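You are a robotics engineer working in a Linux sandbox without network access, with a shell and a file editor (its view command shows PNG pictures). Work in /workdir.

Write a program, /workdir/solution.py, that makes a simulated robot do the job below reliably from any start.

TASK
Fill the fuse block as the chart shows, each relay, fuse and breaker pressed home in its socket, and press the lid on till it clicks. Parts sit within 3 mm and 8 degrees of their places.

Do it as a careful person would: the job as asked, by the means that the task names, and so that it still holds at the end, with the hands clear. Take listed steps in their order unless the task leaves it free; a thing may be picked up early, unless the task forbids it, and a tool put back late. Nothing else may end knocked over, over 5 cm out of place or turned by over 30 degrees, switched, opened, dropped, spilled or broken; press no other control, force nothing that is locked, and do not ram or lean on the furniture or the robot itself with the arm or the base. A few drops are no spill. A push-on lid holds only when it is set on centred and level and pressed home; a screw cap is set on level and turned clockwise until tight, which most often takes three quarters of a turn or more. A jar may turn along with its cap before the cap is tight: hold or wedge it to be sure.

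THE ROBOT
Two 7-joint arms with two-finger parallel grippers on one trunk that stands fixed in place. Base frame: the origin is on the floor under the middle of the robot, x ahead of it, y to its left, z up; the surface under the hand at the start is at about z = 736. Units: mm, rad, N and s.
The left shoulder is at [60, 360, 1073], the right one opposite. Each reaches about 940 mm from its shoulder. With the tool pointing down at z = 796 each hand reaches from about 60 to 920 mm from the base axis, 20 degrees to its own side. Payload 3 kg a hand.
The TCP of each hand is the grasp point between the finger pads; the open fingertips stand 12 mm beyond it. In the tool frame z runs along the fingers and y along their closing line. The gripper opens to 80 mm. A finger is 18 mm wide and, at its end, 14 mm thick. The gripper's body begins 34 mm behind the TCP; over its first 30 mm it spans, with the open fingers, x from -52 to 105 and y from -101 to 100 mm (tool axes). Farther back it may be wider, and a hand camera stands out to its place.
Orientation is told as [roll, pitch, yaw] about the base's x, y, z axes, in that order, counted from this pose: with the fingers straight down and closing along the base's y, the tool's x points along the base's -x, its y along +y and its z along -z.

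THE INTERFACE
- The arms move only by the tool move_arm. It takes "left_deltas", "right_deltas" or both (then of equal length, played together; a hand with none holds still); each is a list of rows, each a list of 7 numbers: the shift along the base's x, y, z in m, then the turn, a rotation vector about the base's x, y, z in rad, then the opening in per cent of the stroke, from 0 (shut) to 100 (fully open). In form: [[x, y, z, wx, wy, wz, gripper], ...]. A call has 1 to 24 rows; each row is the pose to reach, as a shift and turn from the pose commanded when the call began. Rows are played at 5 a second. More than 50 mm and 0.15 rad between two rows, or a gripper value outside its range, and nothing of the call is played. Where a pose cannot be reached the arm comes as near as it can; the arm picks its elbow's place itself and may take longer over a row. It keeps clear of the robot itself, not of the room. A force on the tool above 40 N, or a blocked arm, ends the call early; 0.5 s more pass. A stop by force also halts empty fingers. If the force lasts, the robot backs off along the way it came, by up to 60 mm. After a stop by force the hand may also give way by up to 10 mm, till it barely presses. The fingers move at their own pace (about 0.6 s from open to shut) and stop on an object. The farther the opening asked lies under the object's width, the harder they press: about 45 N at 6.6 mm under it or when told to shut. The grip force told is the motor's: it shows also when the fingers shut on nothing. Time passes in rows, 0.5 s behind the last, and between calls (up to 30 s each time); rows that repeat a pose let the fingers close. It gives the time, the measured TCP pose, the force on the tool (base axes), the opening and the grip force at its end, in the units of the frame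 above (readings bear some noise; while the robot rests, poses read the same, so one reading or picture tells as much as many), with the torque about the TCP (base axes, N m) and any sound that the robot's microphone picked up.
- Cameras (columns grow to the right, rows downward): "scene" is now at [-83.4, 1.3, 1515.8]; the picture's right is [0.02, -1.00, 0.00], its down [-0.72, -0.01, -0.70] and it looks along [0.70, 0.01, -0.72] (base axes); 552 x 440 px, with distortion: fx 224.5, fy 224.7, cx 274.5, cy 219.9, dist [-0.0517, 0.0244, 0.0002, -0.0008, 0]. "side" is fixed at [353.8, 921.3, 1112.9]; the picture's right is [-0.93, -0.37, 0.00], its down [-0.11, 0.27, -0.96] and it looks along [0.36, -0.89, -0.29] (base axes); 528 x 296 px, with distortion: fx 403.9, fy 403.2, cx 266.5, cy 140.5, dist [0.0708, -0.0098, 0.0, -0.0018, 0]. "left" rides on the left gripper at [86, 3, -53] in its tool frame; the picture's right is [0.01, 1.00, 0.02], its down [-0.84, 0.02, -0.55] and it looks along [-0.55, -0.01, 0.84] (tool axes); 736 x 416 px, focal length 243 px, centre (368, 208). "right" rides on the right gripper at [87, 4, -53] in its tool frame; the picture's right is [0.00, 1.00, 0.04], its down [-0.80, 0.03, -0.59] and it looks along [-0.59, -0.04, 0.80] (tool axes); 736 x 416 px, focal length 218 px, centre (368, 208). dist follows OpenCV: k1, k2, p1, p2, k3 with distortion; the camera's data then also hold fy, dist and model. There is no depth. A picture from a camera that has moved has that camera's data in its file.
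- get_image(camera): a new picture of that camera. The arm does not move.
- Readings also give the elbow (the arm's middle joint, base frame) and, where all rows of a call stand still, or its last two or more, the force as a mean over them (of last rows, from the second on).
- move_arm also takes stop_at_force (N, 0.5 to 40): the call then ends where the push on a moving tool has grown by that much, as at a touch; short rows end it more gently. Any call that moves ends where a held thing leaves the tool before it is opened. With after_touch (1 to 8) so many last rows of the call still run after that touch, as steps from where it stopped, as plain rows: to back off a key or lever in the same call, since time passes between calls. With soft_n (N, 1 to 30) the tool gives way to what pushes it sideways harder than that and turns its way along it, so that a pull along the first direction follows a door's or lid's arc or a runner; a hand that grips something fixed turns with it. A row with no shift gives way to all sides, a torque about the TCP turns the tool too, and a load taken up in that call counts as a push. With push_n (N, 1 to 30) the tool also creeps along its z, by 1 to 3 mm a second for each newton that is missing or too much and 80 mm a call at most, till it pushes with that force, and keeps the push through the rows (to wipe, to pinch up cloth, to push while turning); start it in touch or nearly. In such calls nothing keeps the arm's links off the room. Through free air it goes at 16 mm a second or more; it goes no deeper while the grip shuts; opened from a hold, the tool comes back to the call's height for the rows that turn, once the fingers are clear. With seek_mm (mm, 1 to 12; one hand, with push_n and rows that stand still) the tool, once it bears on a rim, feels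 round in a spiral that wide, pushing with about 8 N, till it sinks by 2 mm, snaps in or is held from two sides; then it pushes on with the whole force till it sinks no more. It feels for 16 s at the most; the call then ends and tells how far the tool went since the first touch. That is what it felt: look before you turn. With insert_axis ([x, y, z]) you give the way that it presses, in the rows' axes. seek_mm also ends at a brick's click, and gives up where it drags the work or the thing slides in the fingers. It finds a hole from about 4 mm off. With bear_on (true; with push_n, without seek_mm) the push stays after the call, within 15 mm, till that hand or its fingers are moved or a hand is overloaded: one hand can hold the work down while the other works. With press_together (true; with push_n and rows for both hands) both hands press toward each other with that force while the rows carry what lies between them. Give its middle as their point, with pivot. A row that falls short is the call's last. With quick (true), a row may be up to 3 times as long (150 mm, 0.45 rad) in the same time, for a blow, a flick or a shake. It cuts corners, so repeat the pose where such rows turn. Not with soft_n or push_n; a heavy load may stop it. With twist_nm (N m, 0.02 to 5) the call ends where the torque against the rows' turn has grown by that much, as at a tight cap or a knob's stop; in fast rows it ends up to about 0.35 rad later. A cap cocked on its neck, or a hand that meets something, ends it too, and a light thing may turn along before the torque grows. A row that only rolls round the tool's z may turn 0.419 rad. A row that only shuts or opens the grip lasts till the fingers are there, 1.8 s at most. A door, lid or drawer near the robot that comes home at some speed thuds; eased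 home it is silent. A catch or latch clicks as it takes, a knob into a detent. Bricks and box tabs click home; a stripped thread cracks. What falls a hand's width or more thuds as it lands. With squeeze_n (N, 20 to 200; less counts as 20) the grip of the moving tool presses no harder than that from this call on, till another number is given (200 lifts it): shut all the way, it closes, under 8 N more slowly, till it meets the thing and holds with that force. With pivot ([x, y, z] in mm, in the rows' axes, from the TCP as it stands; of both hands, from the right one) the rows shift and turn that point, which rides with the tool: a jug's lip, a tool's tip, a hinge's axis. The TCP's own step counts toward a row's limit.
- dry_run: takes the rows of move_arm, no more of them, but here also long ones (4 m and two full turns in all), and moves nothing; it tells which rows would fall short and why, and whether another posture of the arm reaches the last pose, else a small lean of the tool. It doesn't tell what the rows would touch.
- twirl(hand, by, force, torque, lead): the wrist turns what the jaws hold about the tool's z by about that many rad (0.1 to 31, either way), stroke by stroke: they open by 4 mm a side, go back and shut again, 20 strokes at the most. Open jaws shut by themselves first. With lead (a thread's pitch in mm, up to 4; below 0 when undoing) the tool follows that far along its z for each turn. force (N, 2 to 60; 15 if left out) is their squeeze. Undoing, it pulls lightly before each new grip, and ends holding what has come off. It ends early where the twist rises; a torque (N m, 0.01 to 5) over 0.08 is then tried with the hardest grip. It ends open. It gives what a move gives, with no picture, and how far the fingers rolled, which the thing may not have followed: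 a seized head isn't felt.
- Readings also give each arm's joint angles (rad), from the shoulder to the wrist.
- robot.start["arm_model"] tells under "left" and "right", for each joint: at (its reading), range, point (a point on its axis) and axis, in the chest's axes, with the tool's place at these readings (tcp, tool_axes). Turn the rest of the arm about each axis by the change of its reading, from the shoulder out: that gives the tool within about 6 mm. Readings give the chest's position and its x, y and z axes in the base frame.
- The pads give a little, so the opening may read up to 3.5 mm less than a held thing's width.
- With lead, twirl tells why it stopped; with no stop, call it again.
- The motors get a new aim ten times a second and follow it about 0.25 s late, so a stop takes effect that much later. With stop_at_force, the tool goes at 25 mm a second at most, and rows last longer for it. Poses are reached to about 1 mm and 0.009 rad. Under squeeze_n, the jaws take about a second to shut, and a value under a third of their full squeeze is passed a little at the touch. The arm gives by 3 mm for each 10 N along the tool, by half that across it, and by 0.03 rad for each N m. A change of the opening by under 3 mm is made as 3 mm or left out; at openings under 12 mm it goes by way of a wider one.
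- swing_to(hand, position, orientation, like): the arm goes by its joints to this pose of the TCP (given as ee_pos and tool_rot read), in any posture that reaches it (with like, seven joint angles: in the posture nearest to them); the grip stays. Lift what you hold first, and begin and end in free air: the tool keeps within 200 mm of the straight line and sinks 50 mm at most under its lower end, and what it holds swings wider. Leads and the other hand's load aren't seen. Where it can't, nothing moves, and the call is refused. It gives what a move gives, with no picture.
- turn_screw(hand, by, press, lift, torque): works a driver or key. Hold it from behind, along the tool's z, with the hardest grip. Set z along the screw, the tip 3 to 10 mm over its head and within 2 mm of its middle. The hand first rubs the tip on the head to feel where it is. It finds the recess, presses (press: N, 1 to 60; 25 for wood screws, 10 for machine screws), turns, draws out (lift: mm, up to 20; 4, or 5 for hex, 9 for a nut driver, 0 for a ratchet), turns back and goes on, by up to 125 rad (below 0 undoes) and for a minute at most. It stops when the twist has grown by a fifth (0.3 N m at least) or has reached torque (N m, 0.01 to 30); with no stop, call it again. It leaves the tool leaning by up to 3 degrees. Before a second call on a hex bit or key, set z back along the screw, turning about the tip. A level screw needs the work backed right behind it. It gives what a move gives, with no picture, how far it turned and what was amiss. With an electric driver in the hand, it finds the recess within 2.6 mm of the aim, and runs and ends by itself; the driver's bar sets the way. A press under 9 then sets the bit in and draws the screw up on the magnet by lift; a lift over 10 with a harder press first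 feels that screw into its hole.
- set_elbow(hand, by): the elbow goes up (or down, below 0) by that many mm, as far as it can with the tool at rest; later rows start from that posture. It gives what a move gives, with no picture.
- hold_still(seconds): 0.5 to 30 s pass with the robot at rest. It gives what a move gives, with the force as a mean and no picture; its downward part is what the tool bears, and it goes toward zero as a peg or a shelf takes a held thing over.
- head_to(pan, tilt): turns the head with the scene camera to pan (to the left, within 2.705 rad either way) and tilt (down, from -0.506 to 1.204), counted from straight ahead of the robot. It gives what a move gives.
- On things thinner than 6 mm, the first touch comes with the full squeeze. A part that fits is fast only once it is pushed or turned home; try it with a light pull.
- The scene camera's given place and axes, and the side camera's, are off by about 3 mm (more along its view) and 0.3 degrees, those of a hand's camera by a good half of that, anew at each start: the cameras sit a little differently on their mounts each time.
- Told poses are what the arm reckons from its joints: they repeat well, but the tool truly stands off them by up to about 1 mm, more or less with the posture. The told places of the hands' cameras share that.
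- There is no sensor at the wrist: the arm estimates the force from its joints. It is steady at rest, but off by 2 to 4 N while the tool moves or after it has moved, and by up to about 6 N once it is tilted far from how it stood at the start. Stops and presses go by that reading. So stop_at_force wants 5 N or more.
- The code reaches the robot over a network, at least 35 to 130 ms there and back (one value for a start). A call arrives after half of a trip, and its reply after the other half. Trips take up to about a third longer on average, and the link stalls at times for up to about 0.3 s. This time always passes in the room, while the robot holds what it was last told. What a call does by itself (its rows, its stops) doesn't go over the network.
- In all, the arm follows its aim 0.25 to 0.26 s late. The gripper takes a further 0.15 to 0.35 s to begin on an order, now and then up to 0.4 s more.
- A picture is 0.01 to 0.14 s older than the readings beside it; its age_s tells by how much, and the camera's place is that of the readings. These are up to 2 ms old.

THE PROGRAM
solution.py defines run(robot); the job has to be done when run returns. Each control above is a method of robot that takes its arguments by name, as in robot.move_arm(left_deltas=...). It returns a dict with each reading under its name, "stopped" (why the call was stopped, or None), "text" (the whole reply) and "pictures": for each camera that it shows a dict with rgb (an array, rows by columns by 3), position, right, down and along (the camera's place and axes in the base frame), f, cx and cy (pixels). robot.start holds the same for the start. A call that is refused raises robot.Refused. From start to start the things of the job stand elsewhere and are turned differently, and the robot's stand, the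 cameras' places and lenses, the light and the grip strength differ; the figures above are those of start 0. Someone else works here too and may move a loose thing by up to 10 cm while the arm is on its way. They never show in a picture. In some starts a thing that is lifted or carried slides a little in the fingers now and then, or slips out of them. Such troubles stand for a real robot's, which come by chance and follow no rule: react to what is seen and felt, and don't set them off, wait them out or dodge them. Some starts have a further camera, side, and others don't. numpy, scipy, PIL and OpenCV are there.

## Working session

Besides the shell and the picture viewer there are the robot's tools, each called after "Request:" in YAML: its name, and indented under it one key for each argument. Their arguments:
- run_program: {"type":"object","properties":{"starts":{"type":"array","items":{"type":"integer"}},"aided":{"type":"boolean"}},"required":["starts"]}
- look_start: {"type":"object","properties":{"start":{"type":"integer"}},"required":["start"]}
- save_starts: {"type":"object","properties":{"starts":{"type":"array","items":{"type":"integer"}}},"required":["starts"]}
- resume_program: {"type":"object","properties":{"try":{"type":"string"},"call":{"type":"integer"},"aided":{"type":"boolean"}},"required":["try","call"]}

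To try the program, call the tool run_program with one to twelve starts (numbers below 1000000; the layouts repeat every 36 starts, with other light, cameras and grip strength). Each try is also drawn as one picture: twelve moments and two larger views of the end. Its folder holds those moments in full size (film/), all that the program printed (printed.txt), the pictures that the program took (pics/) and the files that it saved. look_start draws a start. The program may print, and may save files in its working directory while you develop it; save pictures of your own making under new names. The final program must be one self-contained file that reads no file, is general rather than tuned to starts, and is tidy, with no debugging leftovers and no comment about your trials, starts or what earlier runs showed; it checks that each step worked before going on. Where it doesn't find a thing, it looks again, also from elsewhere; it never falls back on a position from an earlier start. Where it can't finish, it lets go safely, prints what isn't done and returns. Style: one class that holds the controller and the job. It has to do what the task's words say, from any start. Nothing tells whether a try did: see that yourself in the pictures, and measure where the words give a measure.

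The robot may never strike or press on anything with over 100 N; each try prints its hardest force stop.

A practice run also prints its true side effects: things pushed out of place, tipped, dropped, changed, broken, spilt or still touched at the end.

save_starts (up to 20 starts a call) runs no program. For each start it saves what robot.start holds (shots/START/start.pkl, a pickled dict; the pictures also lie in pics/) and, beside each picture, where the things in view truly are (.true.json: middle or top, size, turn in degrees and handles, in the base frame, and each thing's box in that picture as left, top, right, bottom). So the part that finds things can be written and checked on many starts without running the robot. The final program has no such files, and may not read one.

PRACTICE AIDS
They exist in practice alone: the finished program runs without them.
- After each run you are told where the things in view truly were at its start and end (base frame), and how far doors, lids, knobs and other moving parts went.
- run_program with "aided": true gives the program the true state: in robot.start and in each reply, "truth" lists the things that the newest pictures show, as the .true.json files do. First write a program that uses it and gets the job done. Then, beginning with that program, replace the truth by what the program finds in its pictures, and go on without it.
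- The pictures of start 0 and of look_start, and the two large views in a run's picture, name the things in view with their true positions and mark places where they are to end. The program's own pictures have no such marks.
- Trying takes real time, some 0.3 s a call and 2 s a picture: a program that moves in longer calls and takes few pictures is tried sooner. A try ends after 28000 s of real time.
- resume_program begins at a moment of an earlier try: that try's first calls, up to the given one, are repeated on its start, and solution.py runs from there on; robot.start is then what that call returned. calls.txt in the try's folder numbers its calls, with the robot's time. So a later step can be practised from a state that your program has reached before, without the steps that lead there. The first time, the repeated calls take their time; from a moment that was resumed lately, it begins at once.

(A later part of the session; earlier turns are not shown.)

```bash
cd /workdir && ls && wc -l src/*.py && cat build.py && awk 'length>100' src/*.py | head
```

```text
_all.py
blk.npy
build.py
cal1.py
cal2.py
cl.py
ctx.sh
data
dbg_tail.py
dev.py
dr.py
ds.py
e1.py
e10.py
e11.py
e12.py
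e13.py
e14.py
e15.py
e16.py
e17.py
e18.py
e2.py
e3.py
e4.py
e5.py
e6.py
e7.py
e8.py
e9.py
exp
fs.py
fullchk.py
gd.py
ins.sh
mont.py
old
pics
pu.py
rep.py
runs
sab_tail.py
sb.sh
sc.py
shots
show.py
sim.py
simall.sh
sl.py
sl2.py
smoke.py
solution.py
src
start0
strays0.pkl
strays1.pkl
strays2.pkl
strays3.pkl
t1.py
t10.py
t11.py
t12.py
t13.py
t14.py
t15.py
t16.py
t17.py
t18.py
t19.py
t2.py
t20.py
t21.py
t22.py
t23.py
t24.py
t25.py
t26.py
t27.py
t28.py
t29.py
t3.py
t30.py
t31.py
t32.py
t33.py
t34.py
t35.py
t36.py
t37.py
t38.py
t39.py
t4.py
t40.py
t41.py
t42.py
t5.py
t6.py
t7.py
t8.py
t9.py
top.py
tr.py
two.sh
ut.py
v
   33 src/00_head.py
  122 src/10_geom.py
  127 src/12_things.py
  265 src/20_vision.py
   26 src/25_class.py
  169 src/30_motion.py
  219 src/40_plan.py
  260 src/50_look.py
  217 src/60_act.py
  186 src/70_job.py
 1624 total
# build.py [final] | [dev] | resume RUN CALL 'code'
import sys,glob,base64,zlib
s=''.join(open(f).read() for f in sorted(glob.glob('src/*.py')))
m=sys.argv[1]
if m!='final':
    s+=open('dbg_tail.py').read()
    if m=='resume':
        d=glob.glob(f'runs/{sys.argv[2]}*')[0]; f=glob.glob(f'{d}/**/s{int(sys.argv[3]):04d}.pkl',recursive=True)[0]
        s+=f"RESUME={base64.b64encode(zlib.compress(open(f,'rb').read()))!r}\nTHEN={sys.argv[4]!r}\n"
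    else: s+="RESUME=None\n"
compile(s,'s','exec'); open('solution.py','w').write(s); print(len(s.splitlines()),'lines')
```

```bash
cd /workdir && cat src/70_job.py
```

```text
    # ------------------------------------------------------------------ the job

    def find_block(self, trial):
        """Locate the block and calibrate both hands' cameras on it."""
        views = self.first_views
        if trial:
            self.fixtures = shift(z=ROUGH_TABLE_HEIGHT) @ [box((0, 1300), 900, (0, 280))]
            views = self.look_twice(np.array([600, 150 * (trial - 2), ROUGH_TABLE_HEIGHT]), 400)
        rough = best_of([find_print(view) for view in views])
        if rough.score < 0.35:
            raise RuntimeError("the block is not in sight")
        self.ground = rough.pose @ shift(z=-BLOCK_HEIGHT)
        self.fixtures = self.ground @ UNEXPLORED
        for hand in sorted(HANDS, key=lambda hand: -SIDE[hand] * self.pose(hand)[1, 3]):
            self.park(hand)
        views, target = [], place(rough.pose) + 30 * UP
        for hand in HANDS:
            self.park(OTHER[hand])
            bearing = heading(target - self.shoulder(hand))
            for yaw, pitch in ((-170, 0.35), (-90, 0), (70, 0), (0, 0.35), (0, -0.35)):
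                self.look(hand, target, 160 + 10 * trial, bearing + SIDE[hand] * yaw * DEG, pitch)
                self.state = self.robot.hold_still(seconds=0.5)
                views.append(self.picture(hand))
        self.calibrate(views)
        self.spare_views = views
        lid = make_lid(self.scale)
        self.rim = Record(shape=lid, pose=self.block_top() @ shift(z=lid.half[2] - lid.travel),
                          tint=np.zeros(2), filled=False, tries=0)

    def read_chart(self, trial):
        """Find the chart behind the block and note what it shows for each socket."""
        x, y, z = grid(np.arange(-60, -300, -30), (100, 0, -100), (220, 170))
        costs = np.abs(x + 60 + 30 * trial) + np.abs(y - 100 + 60 * trial) - z
        views = []
        for hand in reversed(HANDS):
            self.park(OTHER[hand])
            poses = self.block_top() @ shift(x, SIDE[hand] * y, z) @ facing(0, -50 * DEG)
            self.go(hand, poses, costs)
            views.append(self.picture(hand))
        chart = find_chart(views, self.ground)
        if chart.score < 0.42:
            raise RuntimeError("the chart is not in sight")
        face = chart.pose @ stretch(chart.shape.scale)
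        self.fixtures = np.concatenate([self.ground @ stretch(self.scale) @ BLOCK_BOXES,
                                        [face @ CHART_BOX]])
        shapes = {name: make_part(name, self.scale) for name in PARTS}
        beside_text = np.array(list(product((-5, 0, 5), (-25, 25), [0])))
        for style, x, y in SOCKETS:
            tint = tint_at(views, apply(face @ shift(CHART_ZOOM * x, CHART_ZOOM * y), beside_text))
            shape = shapes["breaker" if style == "fuse" and length(tint) < 0.25 else style]
            seat = self.block_top() @ shift(self.scale * x, self.scale * y, shape.half[2])
            self.sockets.append(Record(shape=shape, pose=seat, printed=unit(tint), tint=unit(tint),
                                       filled=False, tries=0))

    def empty_sockets(self):
        return [socket for socket in self.sockets if not socket.filled]

    def socket_for(self, part):
        """An empty socket that the chart gives a part, if there is one; fuses go by their hue."""
        sockets = [socket for socket in self.sockets if socket.shape is part.shape]
        if part.shape.name == "fuse":
            nearest = max(sockets, key=lambda socket: socket.tint @ part.tint)
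            sockets = [socket for socket in sockets
                       if socket.printed @ nearest.printed > np.cos(10 * DEG)]
        empty = [socket for socket in sockets if not socket.filled]
        return min(empty, key=lambda socket: socket.tries, default=None)

    def troubles(self, part):
        """How often things have gone wrong at a part's place and at its socket."""
        socket = self.socket_for(part)
        return self.setbacks_at(part.pose) + (socket.tries if socket else 0)

    def urgency(self, part):
        """Untroubled parts go first: the one last handled, then those near or behind the block."""
        drop_off = np.array([[self.front(), 0, part.pose[2, 3]]])
        behind = hidden(drop_off, place(part.pose)[None], self.fixtures[:1] @ stretch(1.2))[0]
        return (self.troubles(part) + doubtful(part), doubtful(part), part.score is not None,
                body_gap(part, self.fixtures[:1]) * (0.2 if behind else 1))

    def worth_a_look(self, part, patience):
        """Whether to go to a part: once only, if it seems to belong nowhere."""
        return self.troubles(part) < (patience if self.socket_for(part) else 1)

    def fit_part(self, expected):
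        """Look at a part and take it a step farther, or look around for it if it is gone."""
        spot, troubles = place(expected.pose), self.setbacks_at(expected.pose)
        stuck = troubles > 0 and troubles % 2 == 0 and not doubtful(expected)
        to_lid = body_gap(expected, boxes_of(self.lids))
        if troubles and to_lid < 200 and self.inspect_lid() and stuck and to_lid < 110:
            self.advance(self.lids[0], self.rim, aside=True)
        elif stuck:
            self.unseat_beside(expected)
        found = self.inspect(spot, 155 + 15 * (troubles % 3), 50)
        sure = [part for part in found
                if part.score > CLEAR_MATCH - 0.035 * troubles and self.socket_for(part)]
        if any(part.shape is expected.shape for part in sure):
            self.advance(sure[0], self.socket_for(sure[0]))
            return
        self.setbacks.append(spot)
        if not doubtful(expected):
            self.inspect(spot, 260, 170)

    def unseat_beside(self, part):
        """Lay aside the seated parts that hem in a loose one."""
        for socket in self.sockets:
            if socket.filled and body_gap(part, boxes_of([socket])) < 6:
                socket.filled = False
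                if self.plan_pick(socket, socket):
                    self.advance(socket, socket, aside=True)
                else:
                    socket.filled = True

    def search_block(self):
        """Look closely for parts that have fallen between the seated ones."""
        for x, y in product((-35, 35), (-65, 0, 65)):
            self.inspect(place(self.block_top() @ shift(x, y, 20)), 155, 70)

    def uncover(self):
        """Move the lid aside, in case it hides a part."""
        if self.lids and self.inspect_lid():
            self.advance(self.lids[0], self.rim, aside=True)

    def fill_sockets(self):
        """Fit part after part; look everything over again when only troublesome ones are left."""
        surveys = 0
        for _ in range(MOST_STEPS):
            if not self.empty_sockets():
                return
            parts = [part for part in self.parts if self.worth_a_look(part, 3 * surveys)]
            if parts:
                self.attempt(self.fit_part, min(parts, key=self.urgency))
            elif surveys < len(SURVEYS):
                if surveys == len(SURVEYS) - 2:
                    self.attempt(self.uncover)
                self.attempt(self.survey, *SURVEYS[surveys])
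                found = [part for part in self.parts if not doubtful(part)]
                if surveys and len(found) < len(self.empty_sockets()):
                    self.attempt(self.search_block)
                surveys += 1
        raise RuntimeError("not every part could be found and fitted")

    def fit_lid(self, trial):
        if self.lids and self.inspect_lid():
            self.advance(self.lids[0], self.rim)
        else:
            self.survey(*SURVEYS[trial % len(SURVEYS)])

    def close_lid(self):
        for trial in range(12):
            self.attempt(self.fit_lid, trial)
            if self.rim.filled:
                return
        raise RuntimeError("the lid could not be put on")

    def attempt(self, step, *arguments):
        """Carry out a step. Returns whether it went well."""
        try:
            step(*arguments)
        except RuntimeError as setback:
            print(f"Setback: {setback}.")
            return False
        return True

    def run(self):
        try:
            for step in (self.find_block, self.read_chart):
                if not any(self.attempt(step, trial) for trial in range(4)):
                    raise RuntimeError("the block and its chart could not be made out")
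            self.fill_sockets()
            self.close_lid()
        except (RuntimeError, self.robot.Refused) as trouble:
            print(f"Giving up: {trouble}.")
        for hand in HANDS:
            if self.held[hand]:
                self.set_down(hand)
            self.attempt(self.park, hand)
        if self.rim and self.rim.filled:
            print("The block is filled and its lid is on.")
        else:
            names = [socket.shape.name for socket in self.empty_sockets()]
            print("Not in place:", ", ".join((names if self.sockets else ["all parts"]) + ["lid"]))


def run(robot):
    FuseBlockJob(robot).run()
```

```bash
cd /workdir && cat src/00_head.py src/10_geom.py src/12_things.py src/25_class.py src/30_motion.py
```

```text
"""Fill a fuse block as its chart shows, then press the lid on.

The loose parts lie on their sides. One hand picks a part up by its edges and offers it to the
other, which takes it from the top and presses it into its socket until it snaps. Lengths are in
mm and angles in rad; a pose is a 4 x 4 matrix in the base frame.
"""
from itertools import product
from types import SimpleNamespace as Record

import cv2
import numpy as np
from scipy import ndimage
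from scipy.optimize import least_squares, linear_sum_assignment
from scipy.spatial.transform import Rotation

HANDS = ("left", "right")
OTHER = {"left": "right", "right": "left"}
SIDE = {"left": 1, "right": -1}
DEG = np.pi / 180
UP = np.array([0.0, 0.0, 1.0])
TOOL_DOWN = np.diag([-1.0, 1.0, -1.0, 1.0])
STROKE = 80.0
FINGERTIP = 12.0
HOVER = 100.0
ROUGH_TABLE_HEIGHT = 738.0
TOUCH, LIGHT_PUSH, HARD_PUSH, STEADY_PULL = 6.0, 18.0, 37.0, 28.0
MOST_STEPS = 120
# The viewing distance of each look over the table, and how far its aim is shifted outward.
SURVEYS = [(250, 0), (300, 0), (200, 40), (220, -50), (280, 70), (180, -20)]
# Where to feel for a socket, in steps across and along the closing line.
SEARCH = [(0, 0), (1, 0), (-1, 0), (0, 1), (0, -1)]


# ---------------------------------------------------------------------- poses and boxes

def shift(x=0.0, y=0.0, z=0.0):
    """Translation; arrays give a stack of poses."""
    offset = np.stack(np.broadcast_arrays(x, y, z), -1)
    pose = np.tile(np.eye(4), offset.shape[:-1] + (1, 1))
    pose[..., :3, 3] = offset
    return pose


def turn(x=0.0, y=0.0, z=0.0):
    """Rotation by a rotation vector; arrays give a stack of poses."""
    vector = np.stack(np.broadcast_arrays(x, y, z), -1)
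    pose = np.tile(np.eye(4), vector.shape[:-1] + (1, 1))
    matrices = Rotation.from_rotvec(vector.reshape(-1, 3)).as_matrix()
    pose[..., :3, :3] = matrices.reshape(vector.shape + (3,))
    return pose


def facing(yaw=0.0, pitch=0.0):
    """The tool pointing down, pitched about its closing line and then turned about the vertical."""
    return turn(z=yaw) @ turn(y=pitch) @ TOOL_DOWN


def inverse(pose):
    return np.linalg.inv(pose)


def apply(pose, points):
    """Points (n, 3) of a pose's own frame, in the outer frame."""
    return points @ np.swapaxes(pose[..., :3, :3], -1, -2) + pose[..., None, :3, 3]


def place(pose):
    return pose[..., :3, 3]


def length(vectors):
    return np.linalg.norm(vectors, axis=-1)


def unit(vectors):
    return vectors / (length(vectors)[..., None] + 1e-12)


def rotation_between(start, goal):
    relative = goal[..., :3, :3] @ np.swapaxes(start[..., :3, :3], -1, -2)
    return Rotation.from_matrix(relative).as_rotvec()


def heading(vector):
    return np.arctan2(vector[..., 1], vector[..., 0])


def grid(*axes):
    """All combinations of the axes' values, one flat array for each axis."""
    return [values.ravel() for values in np.meshgrid(*axes, indexing="ij")]


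def stretch(scale):
    return np.diag([scale, scale, scale, 1.0])


def box(x, y, z):
    """The map of the cube from -1 to 1 onto a box. A side is a range, or half a centred size."""
    sides = np.array([side if np.ndim(side) else (-side, side) for side in (x, y, z)])
    return shift(*sides.mean(1)) @ np.diag([*np.ptp(sides, axis=1) / 2, 1])


def lowest(boxes):
    """Height of the lowest corner among some boxes."""
    return (boxes[..., 2, 3] - np.abs(boxes[..., 2, :3]).sum(-1)).min(-1)


def gap(first, second):
    """Distance between pairs of boxes along their best separating axis; below zero in overlap."""
    edges = np.concatenate([first[:, :3, :3], second[:, :3, :3]], 2)
    rows = np.swapaxes(edges, 1, 2)
    crossed = np.cross(rows[:, :3, None], rows[:, None, 3:]).reshape(-1, 9, 3)
    axes = unit(np.concatenate([rows, crossed + 1e-6], 1))
    apart = np.abs(axes @ (place(first) - place(second))[..., None])[..., 0]
    return (apart - np.abs(axes @ edges).sum(2)).max(1)


def clearance(bodies, obstacles, enough=30.0):
    """Least distance from the obstacles for each of a stack of bodies, all made of boxes."""
    if len(bodies) > 1 and bodies.size * len(obstacles) > 1e6:
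        halves = np.array_split(bodies, 2)
        return np.concatenate([clearance(half, obstacles, enough) for half in halves])
    reach = np.abs(bodies[..., None, :3, :3]).sum(-1) + np.abs(obstacles[:, :3, :3]).sum(-1)
    gaps = (np.abs(place(bodies)[..., None, :] - place(obstacles)) - reach).max(-1)
    near = np.nonzero(gaps < enough)
    gaps[near] = gap(bodies[near[:-1]], obstacles[near[-1]])
    return gaps.min((-1, -2), initial=enough)


def hidden(eyes, points, boxes):
    """Whether any of the boxes stands in the line of sight from an eye to a point."""
    blocked = np.zeros(np.broadcast_shapes(eyes.shape, points.shape)[:-1], bool)
    for to_cube in inverse(boxes):
        start = apply(to_cube, eyes)
        way = apply(to_cube, points) - start + 1e-9
        enter = ((-np.sign(way) - start) / way).max(-1)
        leave = ((np.sign(way) - start) / way).min(-1)
        blocked |= np.maximum(enter, 0) < np.minimum(leave, 1)
    return blocked


def covered(points, boxes):
    """Which points lie in or under any of the boxes."""
    return hidden(points + 60 * UP, points - 2 * UP, boxes)


def project(view, points):
    """Pixel coordinates of points; what lies behind the camera lands far outside."""
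    local = (points - place(view.camera)) @ view.camera[:3, :3]
    return view.centre + view.focal * local[..., :2] / np.maximum(local[..., 2:], 1e-3)


def sample(image, pixels, interpolation=cv2.INTER_LINEAR):
    """Values of an image at a two-dimensional array of pixel coordinates."""
    return cv2.remap(image, pixels.astype(np.float32), None, interpolation)


# ---------------------------------------------------------------------- the things of the job

# Sizes are nominal; their common scale is measured from the block.
BLACK, GREY, COLOURED = range(3)
WORK_AREA = box(375, 600, (-1, 0))
BLOCK_HEIGHT = 42.0
BLOCK_BOXES = np.array([  # housing, ears, bolt heads and the two cable glands
    box(73, 103, (0, BLOCK_HEIGHT)), box(14, 126, (0, 5)), box(7, 122, (0, 10)),
    box((0, 92), (60, 80), (0, 26)), box((0, 100), (-64, -38), (0, 29))])
HOLDER_BOXES = {"left": box(43, 94, (0, 18)), "right": box(39, 94, (0, 18))}
LID_BOXES = np.array([box(72.5, 102.5, 21.2), box(6.6, 34, (21.2, 34.5))])
LID_OVERLAP = 8.6
BREAKER_PLATE = box(5.25, 14.8, (-13.15, -9))
UNEXPLORED = np.array([  # the room that things may take up, until they have been seen
    box(450, 650, (0, 70)), box((200, 600), 450, (0, 140)), box((260, 600), 450, (140, 340))])
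CHART_BOX = box(144, 199, (-120, 2))
CHART_HEIGHT = 252.0
CHART_ZOOM = 1.555
SOCKETS = [("large relay", x, 74.0) for x in (44.0, 0.0, -44.0)] + [
    (style, x, y) for style, y in (("small relay", 26.0), ("fuse", -28.0), ("fuse", -76.0))
    for x in (46.5, 15.5, -15.5, -46.5)]
# Half sizes of a socket's printed outline, of its cell on the chart and of the frame round a slot.
STYLES = {
    "large relay": Record(outline=(16, 16), cell=(25, 25), frame=(1.6, 3.5), slot=(8.0, 7.75)),
    "small relay": Record(outline=(10, 13), cell=(17.5, 22), frame=(1.6, 2.35), slot=(4.05, 4.45)),
    "fuse": Record(outline=(13, 17.9), cell=(13.5, 30), frame=(1.45, 4.9), slot=(0.0, 8.35)),
}
# Socket style, paint, size of the body, size of a pin and the lean when lying on the broad side.
PARTS = {
    "large relay": ("large relay", BLACK, (27.6, 27.6, 24.8), (1.0, 5.8, 10.3), 0.0),
    "small relay": ("small relay", GREY, (14.6, 22.5, 24.8), (1.0, 3.3, 9.8), 0.0),
    "breaker": ("fuse", GREY, (9.6, 28.2, 26.3), (1.0, 8.5, 12.7), 1 * DEG),
    "fuse": ("fuse", COLOURED, (7.5, 29.0, 21.5), (1.0, 8.4, 12.7), -3 * DEG),
}


def make_shape(boxes, paint, spacing, **details):
    """A body with further boxes on it, and sample points along their edges and inside them."""
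    edges, inner = [], []
    for index, solid in enumerate(boxes):
        half = np.diag(solid)[:3]
        for axis, first, second in product(range(3), (-1, 1), (-1, 1)):
            along, one, two = np.roll(np.eye(3), -axis, 0) * [[1], [first], [second]]
            count = round(2 * half[axis] / spacing + 0.2)
            edges += [(place(solid) + half * (one + two + along * ((2 * step + 1) / count - 1)),
                       along * 2 * half[axis] / count, one, two, index) for step in range(count)]
        spread = [(0, 0, -0.5), (0, 0, 0.2)] if index else list(product((-0.6, 0.6), repeat=3))
        inner += list(apply(solid, np.array(spread)))
    points, steps, one, two, index = map(np.array, zip(*edges))
    return Record(boxes=np.array(boxes), half=np.diag(boxes[0])[:3], paint=paint, steps=steps,
                  points=np.vstack([points, inner]), faces=(one, two),
                  on_body=np.r_[index == 0, np.arange(len(inner)) < 8], **details)


def make_part(name, scale):
    """A part upright round the middle of its body.

    From above it is gripped at the yaw that leaves the fingers room between its neighbours.
    """
    style, paint, body, pin, lean = PARTS[name]
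    slots = sorted(set(product(*[(-offset, offset) for offset in STYLES[style].slot])))
    boxes = [box(*np.divide(body, 2))] + [
        shift(x, y, -(body[2] + pin[2]) / 2) @ box(*np.divide(pin, 2)) for x, y in slots]
    boxes = stretch(scale) @ (boxes + [BREAKER_PLATE] * (name == "breaker"))
    return make_shape(boxes, paint, 6, name=name, handle=boxes[0], travel=scale * pin[2],
                      grip_yaw=np.pi / 2 * (style == "fuse"), lean=lean)


def make_lid(scale):
    boxes = stretch(scale) @ LID_BOXES
    return make_shape(boxes, BLACK, 22, name="lid", handle=boxes[1], travel=scale * LID_OVERLAP,
                      grip_yaw=np.pi / 2)


def make_chart(scale):
    cells = [shift(CHART_ZOOM * x, CHART_ZOOM * y) @ box(*STYLES[style].cell, (0.1, 0.3))
             for style, x, y in SOCKETS]
    return make_shape(stretch(scale) @ [box(141, 196, (-2, 0)), *cells], None, 40, scale=scale)


def top_grips(shape, pitches):
    """Tool poses in a thing's frame from which it can be pressed home, the best first."""
    top, height = shape.handle[2, 3] + shape.handle[2, 2], 2 * shape.handle[2, 2]
    pitch, depth, flip = grid(pitches, (min(14, height - 1.5), 9), (0, np.pi))
    tips = FINGERTIP * np.cos(pitch) + 9 * np.abs(np.sin(pitch))
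    return shift(z=top - depth + tips) @ facing(shape.grip_yaw + flip, pitch)


def side_grips(shape):
    """Tool poses in a part's frame that leave its top free for the other hand."""
    pitch, yaw = grid(np.array([-100, -110, -120]) * DEG, np.arange(4) * np.pi / 2)
    under_fingers = np.minimum(0.5, 2 * shape.half[2] - 18.5 + 8.5 * np.cos(pitch))
    height = np.where(np.abs(np.sin(yaw)) > 0.5, 4.5, under_fingers)
    return shift(z=height - shape.half[2]) @ facing(shape.grip_yaw + yaw, pitch)


def carrying_grips(shape):
    """Sets of tool poses in a thing's frame from which it can be moved.

    A part is best gripped across its axis, so that it can be laid on its side.
    """
    if shape.name == "lid":
        return [top_grips(shape, np.arange(-30, 41, 10) * DEG)]
    x, z, pitch, yaw = grid((0, 7, -7), (0, 7, -7, 16, -16), np.arange(-180, 180, 10) * DEG,
                            np.arange(4) * np.pi / 2)
    grips, across = shift(z=z) @ facing(yaw, pitch) @ shift(x), np.abs(np.sin(pitch)) > 0.6
    return [grips[across & (x == 0) & (np.abs(z) < 10)], grips[~across & (z * np.cos(pitch) > -8)]]


def grip_width(shape, grips):
    return 2 * np.abs(grips[..., :3, 1]) @ np.diag(shape.handle)[:3]


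def boxes_of(things):
    return np.reshape([solid for thing in things for solid in thing.pose @ thing.shape.boxes],
                      (-1, 4, 4))


def shapes_of(things):
    return list({thing.shape.name: thing.shape for thing in things}.values())


def body_gap(thing, boxes):
    """Distance of a thing's body from some boxes; below zero in overlap."""
    return clearance(boxes_of([thing])[None, :1], boxes, 500)[0]


class FuseBlockJob:
    """The robot's controller and the job. A step that goes wrong raises a RuntimeError."""

    def __init__(self, robot):
        self.robot = robot
        self.state = robot.start
        self.arms = robot.start["arm_model"]
        self.chest = shift(*robot.start["chest position"])
        self.chest[:3, :3] = np.transpose(robot.start["chest axes"])
        self.asked_opening = dict.fromkeys(HANDS, STROKE)
        self.held = dict.fromkeys(HANDS)
        self.arm_offset = {hand: np.zeros(3) for hand in HANDS}
        self.mount_error = {hand: np.eye(4) for hand in HANDS}
        self.neutral = {}
        self.first_views = [self.make_view(hand, robot.start["pictures"][hand]) for hand in HANDS]
        self.mount = {view.hand: inverse(self.pose(view.hand)) @ view.camera
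                      for view in self.first_views}
        self.ground, self.scale = shift(z=ROUGH_TABLE_HEIGHT), 1.0
        self.fixtures = np.empty((0, 4, 4))
        self.surfaces, self.sockets, self.parts, self.lids, self.setbacks = [], [], [], [], []
        self.rim = None  # the lid's seat
        self.aim = None  # the socket or seat that is being filled
        self.spare_views, self.snapped = [], False
        self.chance = np.random.default_rng(0)

    # ------------------------------------------------------------------ kinematics

    def pose(self, hand):
        """The tool's measured pose, corrected for the offset between the arms."""
        attitude = np.eye(4)
        attitude[:3, :3] = Rotation.from_euler("xyz", self.state[hand + "_tool_rot"]).as_matrix()
        return shift(*(self.state[hand + "_ee_pos"] + self.arm_offset[hand])) @ attitude @ TOOL_DOWN

    def joints(self, hand):
        return np.array(self.state[hand + "_joint angles"])

    def opening(self, hand):
        return self.state[hand + "_opening"]

    def shoulder(self, hand):
        return apply(self.chest, np.array(self.arms[hand]["point"]))[0]

    def forward(self, hand, joints):
        """Tool poses, joint axes and joint points for a stack of joint angles."""
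        arm = self.arms[hand]
        frame = np.tile(self.chest, (len(joints), 1, 1))
        axes, points = [], []
        for axis, point, angle in zip(arm["axis"], np.array(arm["point"]), (joints - arm["at"]).T):
            axes.append(frame[:, :3, :3] @ axis)
            points.append(frame[:, :3, :3] @ point + place(frame))
            step = turn(*np.outer(axis, angle))
            step[:, :3, 3] = point - step[:, :3, :3] @ point
            frame = frame @ step
        tool = shift(*arm["tcp"])
        tool[:3, :3] = np.transpose(arm["tool_axes"])
        return frame @ tool, np.stack(axes, 1), np.stack(points, 1)

    def solve(self, hand, goals, seeds=None, margin=0.12):
        """Elbow-up joint angles for a stack of poses, and which of them are reached."""
        low, high = np.transpose(self.arms[hand]["range"]) + [[margin], [-margin]]
        low[3] = 0.55 + margin
        low[2], high[2] = -0.9, 0.9
        if seeds is None:
            bearing = heading(place(goals) - self.shoulder(hand))
            yaw = np.arctan2(-goals[:, 0, 1] - goals[:, 1, 0], goals[:, 1, 1] - goals[:, 0, 0])
            gap = (low[6] + high[6]) / 2 - np.pi
            joints = np.tile([0.0, 0.3, 0.0, 1.9, 0.0, 0.9, 0.0], (len(goals), 1))
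            joints[:, 0] = -SIDE[hand] * bearing
            joints[:, 6] = (SIDE[hand] * (yaw - bearing) - gap) % (2 * np.pi) + gap
        else:
            joints = np.broadcast_to(seeds, (len(goals), 7))
        for step in range(30):
            poses, axes, points = self.forward(hand, joints)
            error = np.hstack([(place(goals) - place(poses)) / 300, rotation_between(poses, goals)])
            reached = np.abs(error).max(1) < 1e-3
            settling = seeds is None and step < 12
            if reached.all() and not settling:
                break
            levers = np.cross(axes, place(poses)[:, None] - points) / 300
            columns = np.concatenate([levers, axes], 2)
            pull = joints * [0, 0, -0.4 * settling, 0, 0, 0, 0]
            free = np.ones(joints.shape, bool)
            for _ in range(2):
                active = columns * free[..., None]
                jacobian = np.swapaxes(active, 1, 2)
                rest = error[..., None] - jacobian @ pull[..., None]
                weights = np.linalg.solve(jacobian @ active + 3e-4 * np.eye(6), rest)
                change = pull + (active @ weights)[..., 0]
                free = ~((joints >= high) & (change > 0) | (joints <= low) & (change < 0))
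            change /= np.maximum(1, np.abs(change).max(1, keepdims=True) / 0.4)
            joints = np.clip(joints + change, low, high)
        return joints, reached

    # ------------------------------------------------------------------ motion

    def move(self, hand, goal=None, opening=None, step=45.0, rest=0, **options):
        """Go straight to a pose, so many mm a row. Returns whether nothing stopped the move."""
        if opening is not None:
            self.asked_opening[hand] = float(np.clip(opening, 0, STROKE))
        while True:
            start = self.pose(hand)
            end = start if goal is None else goal
            way, twist = place(end) - place(start), rotation_between(start, end)
            count = int(max(length(way) / step, length(twist) / 0.14)) + 1
            shares = [*np.arange(1, count + 1) / count, *[1.0] * rest]
            percent = 100 * self.asked_opening[hand] / STROKE
            rows = [np.r_[way * share / 1000, twist * share, percent].tolist() for share in shares]
            self.state = self.robot.move_arm(**{hand + "_deltas": rows[:24]}, **options)
            self.snapped |= "snap" in str(self.state.get("heard"))
            if self.state["stopped"] or any("out of reach" in key for key in self.state):
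                return False
            if count <= 24:
                return True

    def swing(self, hand, goal, joints):
        """Go by the joints to a pose in the given posture."""
        angles = Rotation.from_matrix((goal @ TOOL_DOWN)[:3, :3]).as_euler("xyz")
        try:
            self.state = self.robot.swing_to(
                hand=hand, position=(place(goal) - self.arm_offset[hand]).tolist(),
                orientation=angles.tolist(), like=joints.tolist())
        except self.robot.Refused:
            return False
        return not self.state["stopped"]

    def travel(self, hand, goal, joints):
        """Swing to a pose: directly if that way is free, else drawn in and high over the table."""
        start = self.joints(hand)
        path = self.forward(hand, np.linspace(start, joints, 40))[0]
        boxes = path[:, None] @ self.body(hand)
        room = np.minimum(clearance(boxes, self.obstacles(hand)), lowest(boxes) - self.ground[2, 3])
        if room.min() >= min(12, room[0] - 2, room[-1] - 2) and self.swing(hand, goal, joints):
            return
        for end in (self.joints(hand), joints):
            self.check_grip(hand)
            drawn_in = np.array([end[0], 0, 0, 2.3, 0, 0.84, end[6]])
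            self.swing(hand, self.forward(hand, drawn_in[None])[0][0], drawn_in)
        self.check_grip(hand)
        arrived = self.swing(hand, goal, joints)
        self.check_grip(hand)
        if not arrived:
            raise RuntimeError(f"the {hand} hand did not get through")

    def carry(self, hand, goal, joints):
        """Take a held thing to a pose, low and slowly. It is turned round in front of the block."""
        height = max(self.pose(hand)[2, 3], goal[2, 3])
        postures = self.solve(hand, shift(self.front(), 0, [height] * 2) @ TOOL_DOWN)[0]
        postures[:, 6] = self.joints(hand)[6], joints[6]
        before, after = self.forward(hand, postures)[0]
        for pose in (before, after, goal):
            arrived = (pose is after and self.swing(hand, after, postures[1])
                       or self.move(hand, pose, step=30))
            self.check_grip(hand)
            if self.state["stopped"] or pose is goal and not arrived:
                raise RuntimeError(f"the {hand} hand did not get through")

    def front(self):
        """How far ahead of the robot the middle between the table's edge and the block lies."""
        forward = self.ground[:3, 0]
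        return (place(self.ground) @ forward - 180) / forward[0]

    def go(self, hand, goals, costs):
        """Travel to the cheapest of some poses in free air."""
        way = self.choose(hand, goals, costs, self.body(hand), self.obstacles(hand), 20, np.eye(4))
        if not way:
            raise RuntimeError(f"the {hand} hand has no free pose")
        self.travel(hand, way.goal, way.joints)

    def park(self, hand):
        goal = shift(380, SIDE[hand] * 430, 980) @ TOOL_DOWN
        if length(place(self.pose(hand)) - place(goal)) > 10:
            self.travel(hand, goal, self.solve(hand, goal[None])[0][0])

    def nearest_hands(self, point):
        return sorted(HANDS, key=lambda hand: length(self.shoulder(hand) - point))

    def rise(self, hand, height=HOVER):
        self.move(hand, shift(z=height) @ self.pose(hand))

    def check_grip(self, hand):
        """Raise if what the hand held has left its fingers, and note where to look for it."""
        held = self.held[hand]
        if held and self.opening(hand) < held.width - 5:
            self.held[hand] = None
            below = shift(*place(self.pose(hand))[:2], self.ground[2, 3] + 20)
            below[2, 3] += BLOCK_HEIGHT * covered(place(below)[None], self.solids())[0]
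            self.leave(held.shape, below)
            raise RuntimeError(f"the {held.shape.name} slipped out of the {hand} hand")

    def leave(self, shape, pose):
        """Note a thing that has not been looked at since it was handled."""
        things = self.lids if shape.name == "lid" else self.parts
        things.append(Record(shape=shape, pose=pose, score=None, tint=self.aim.tint))
```

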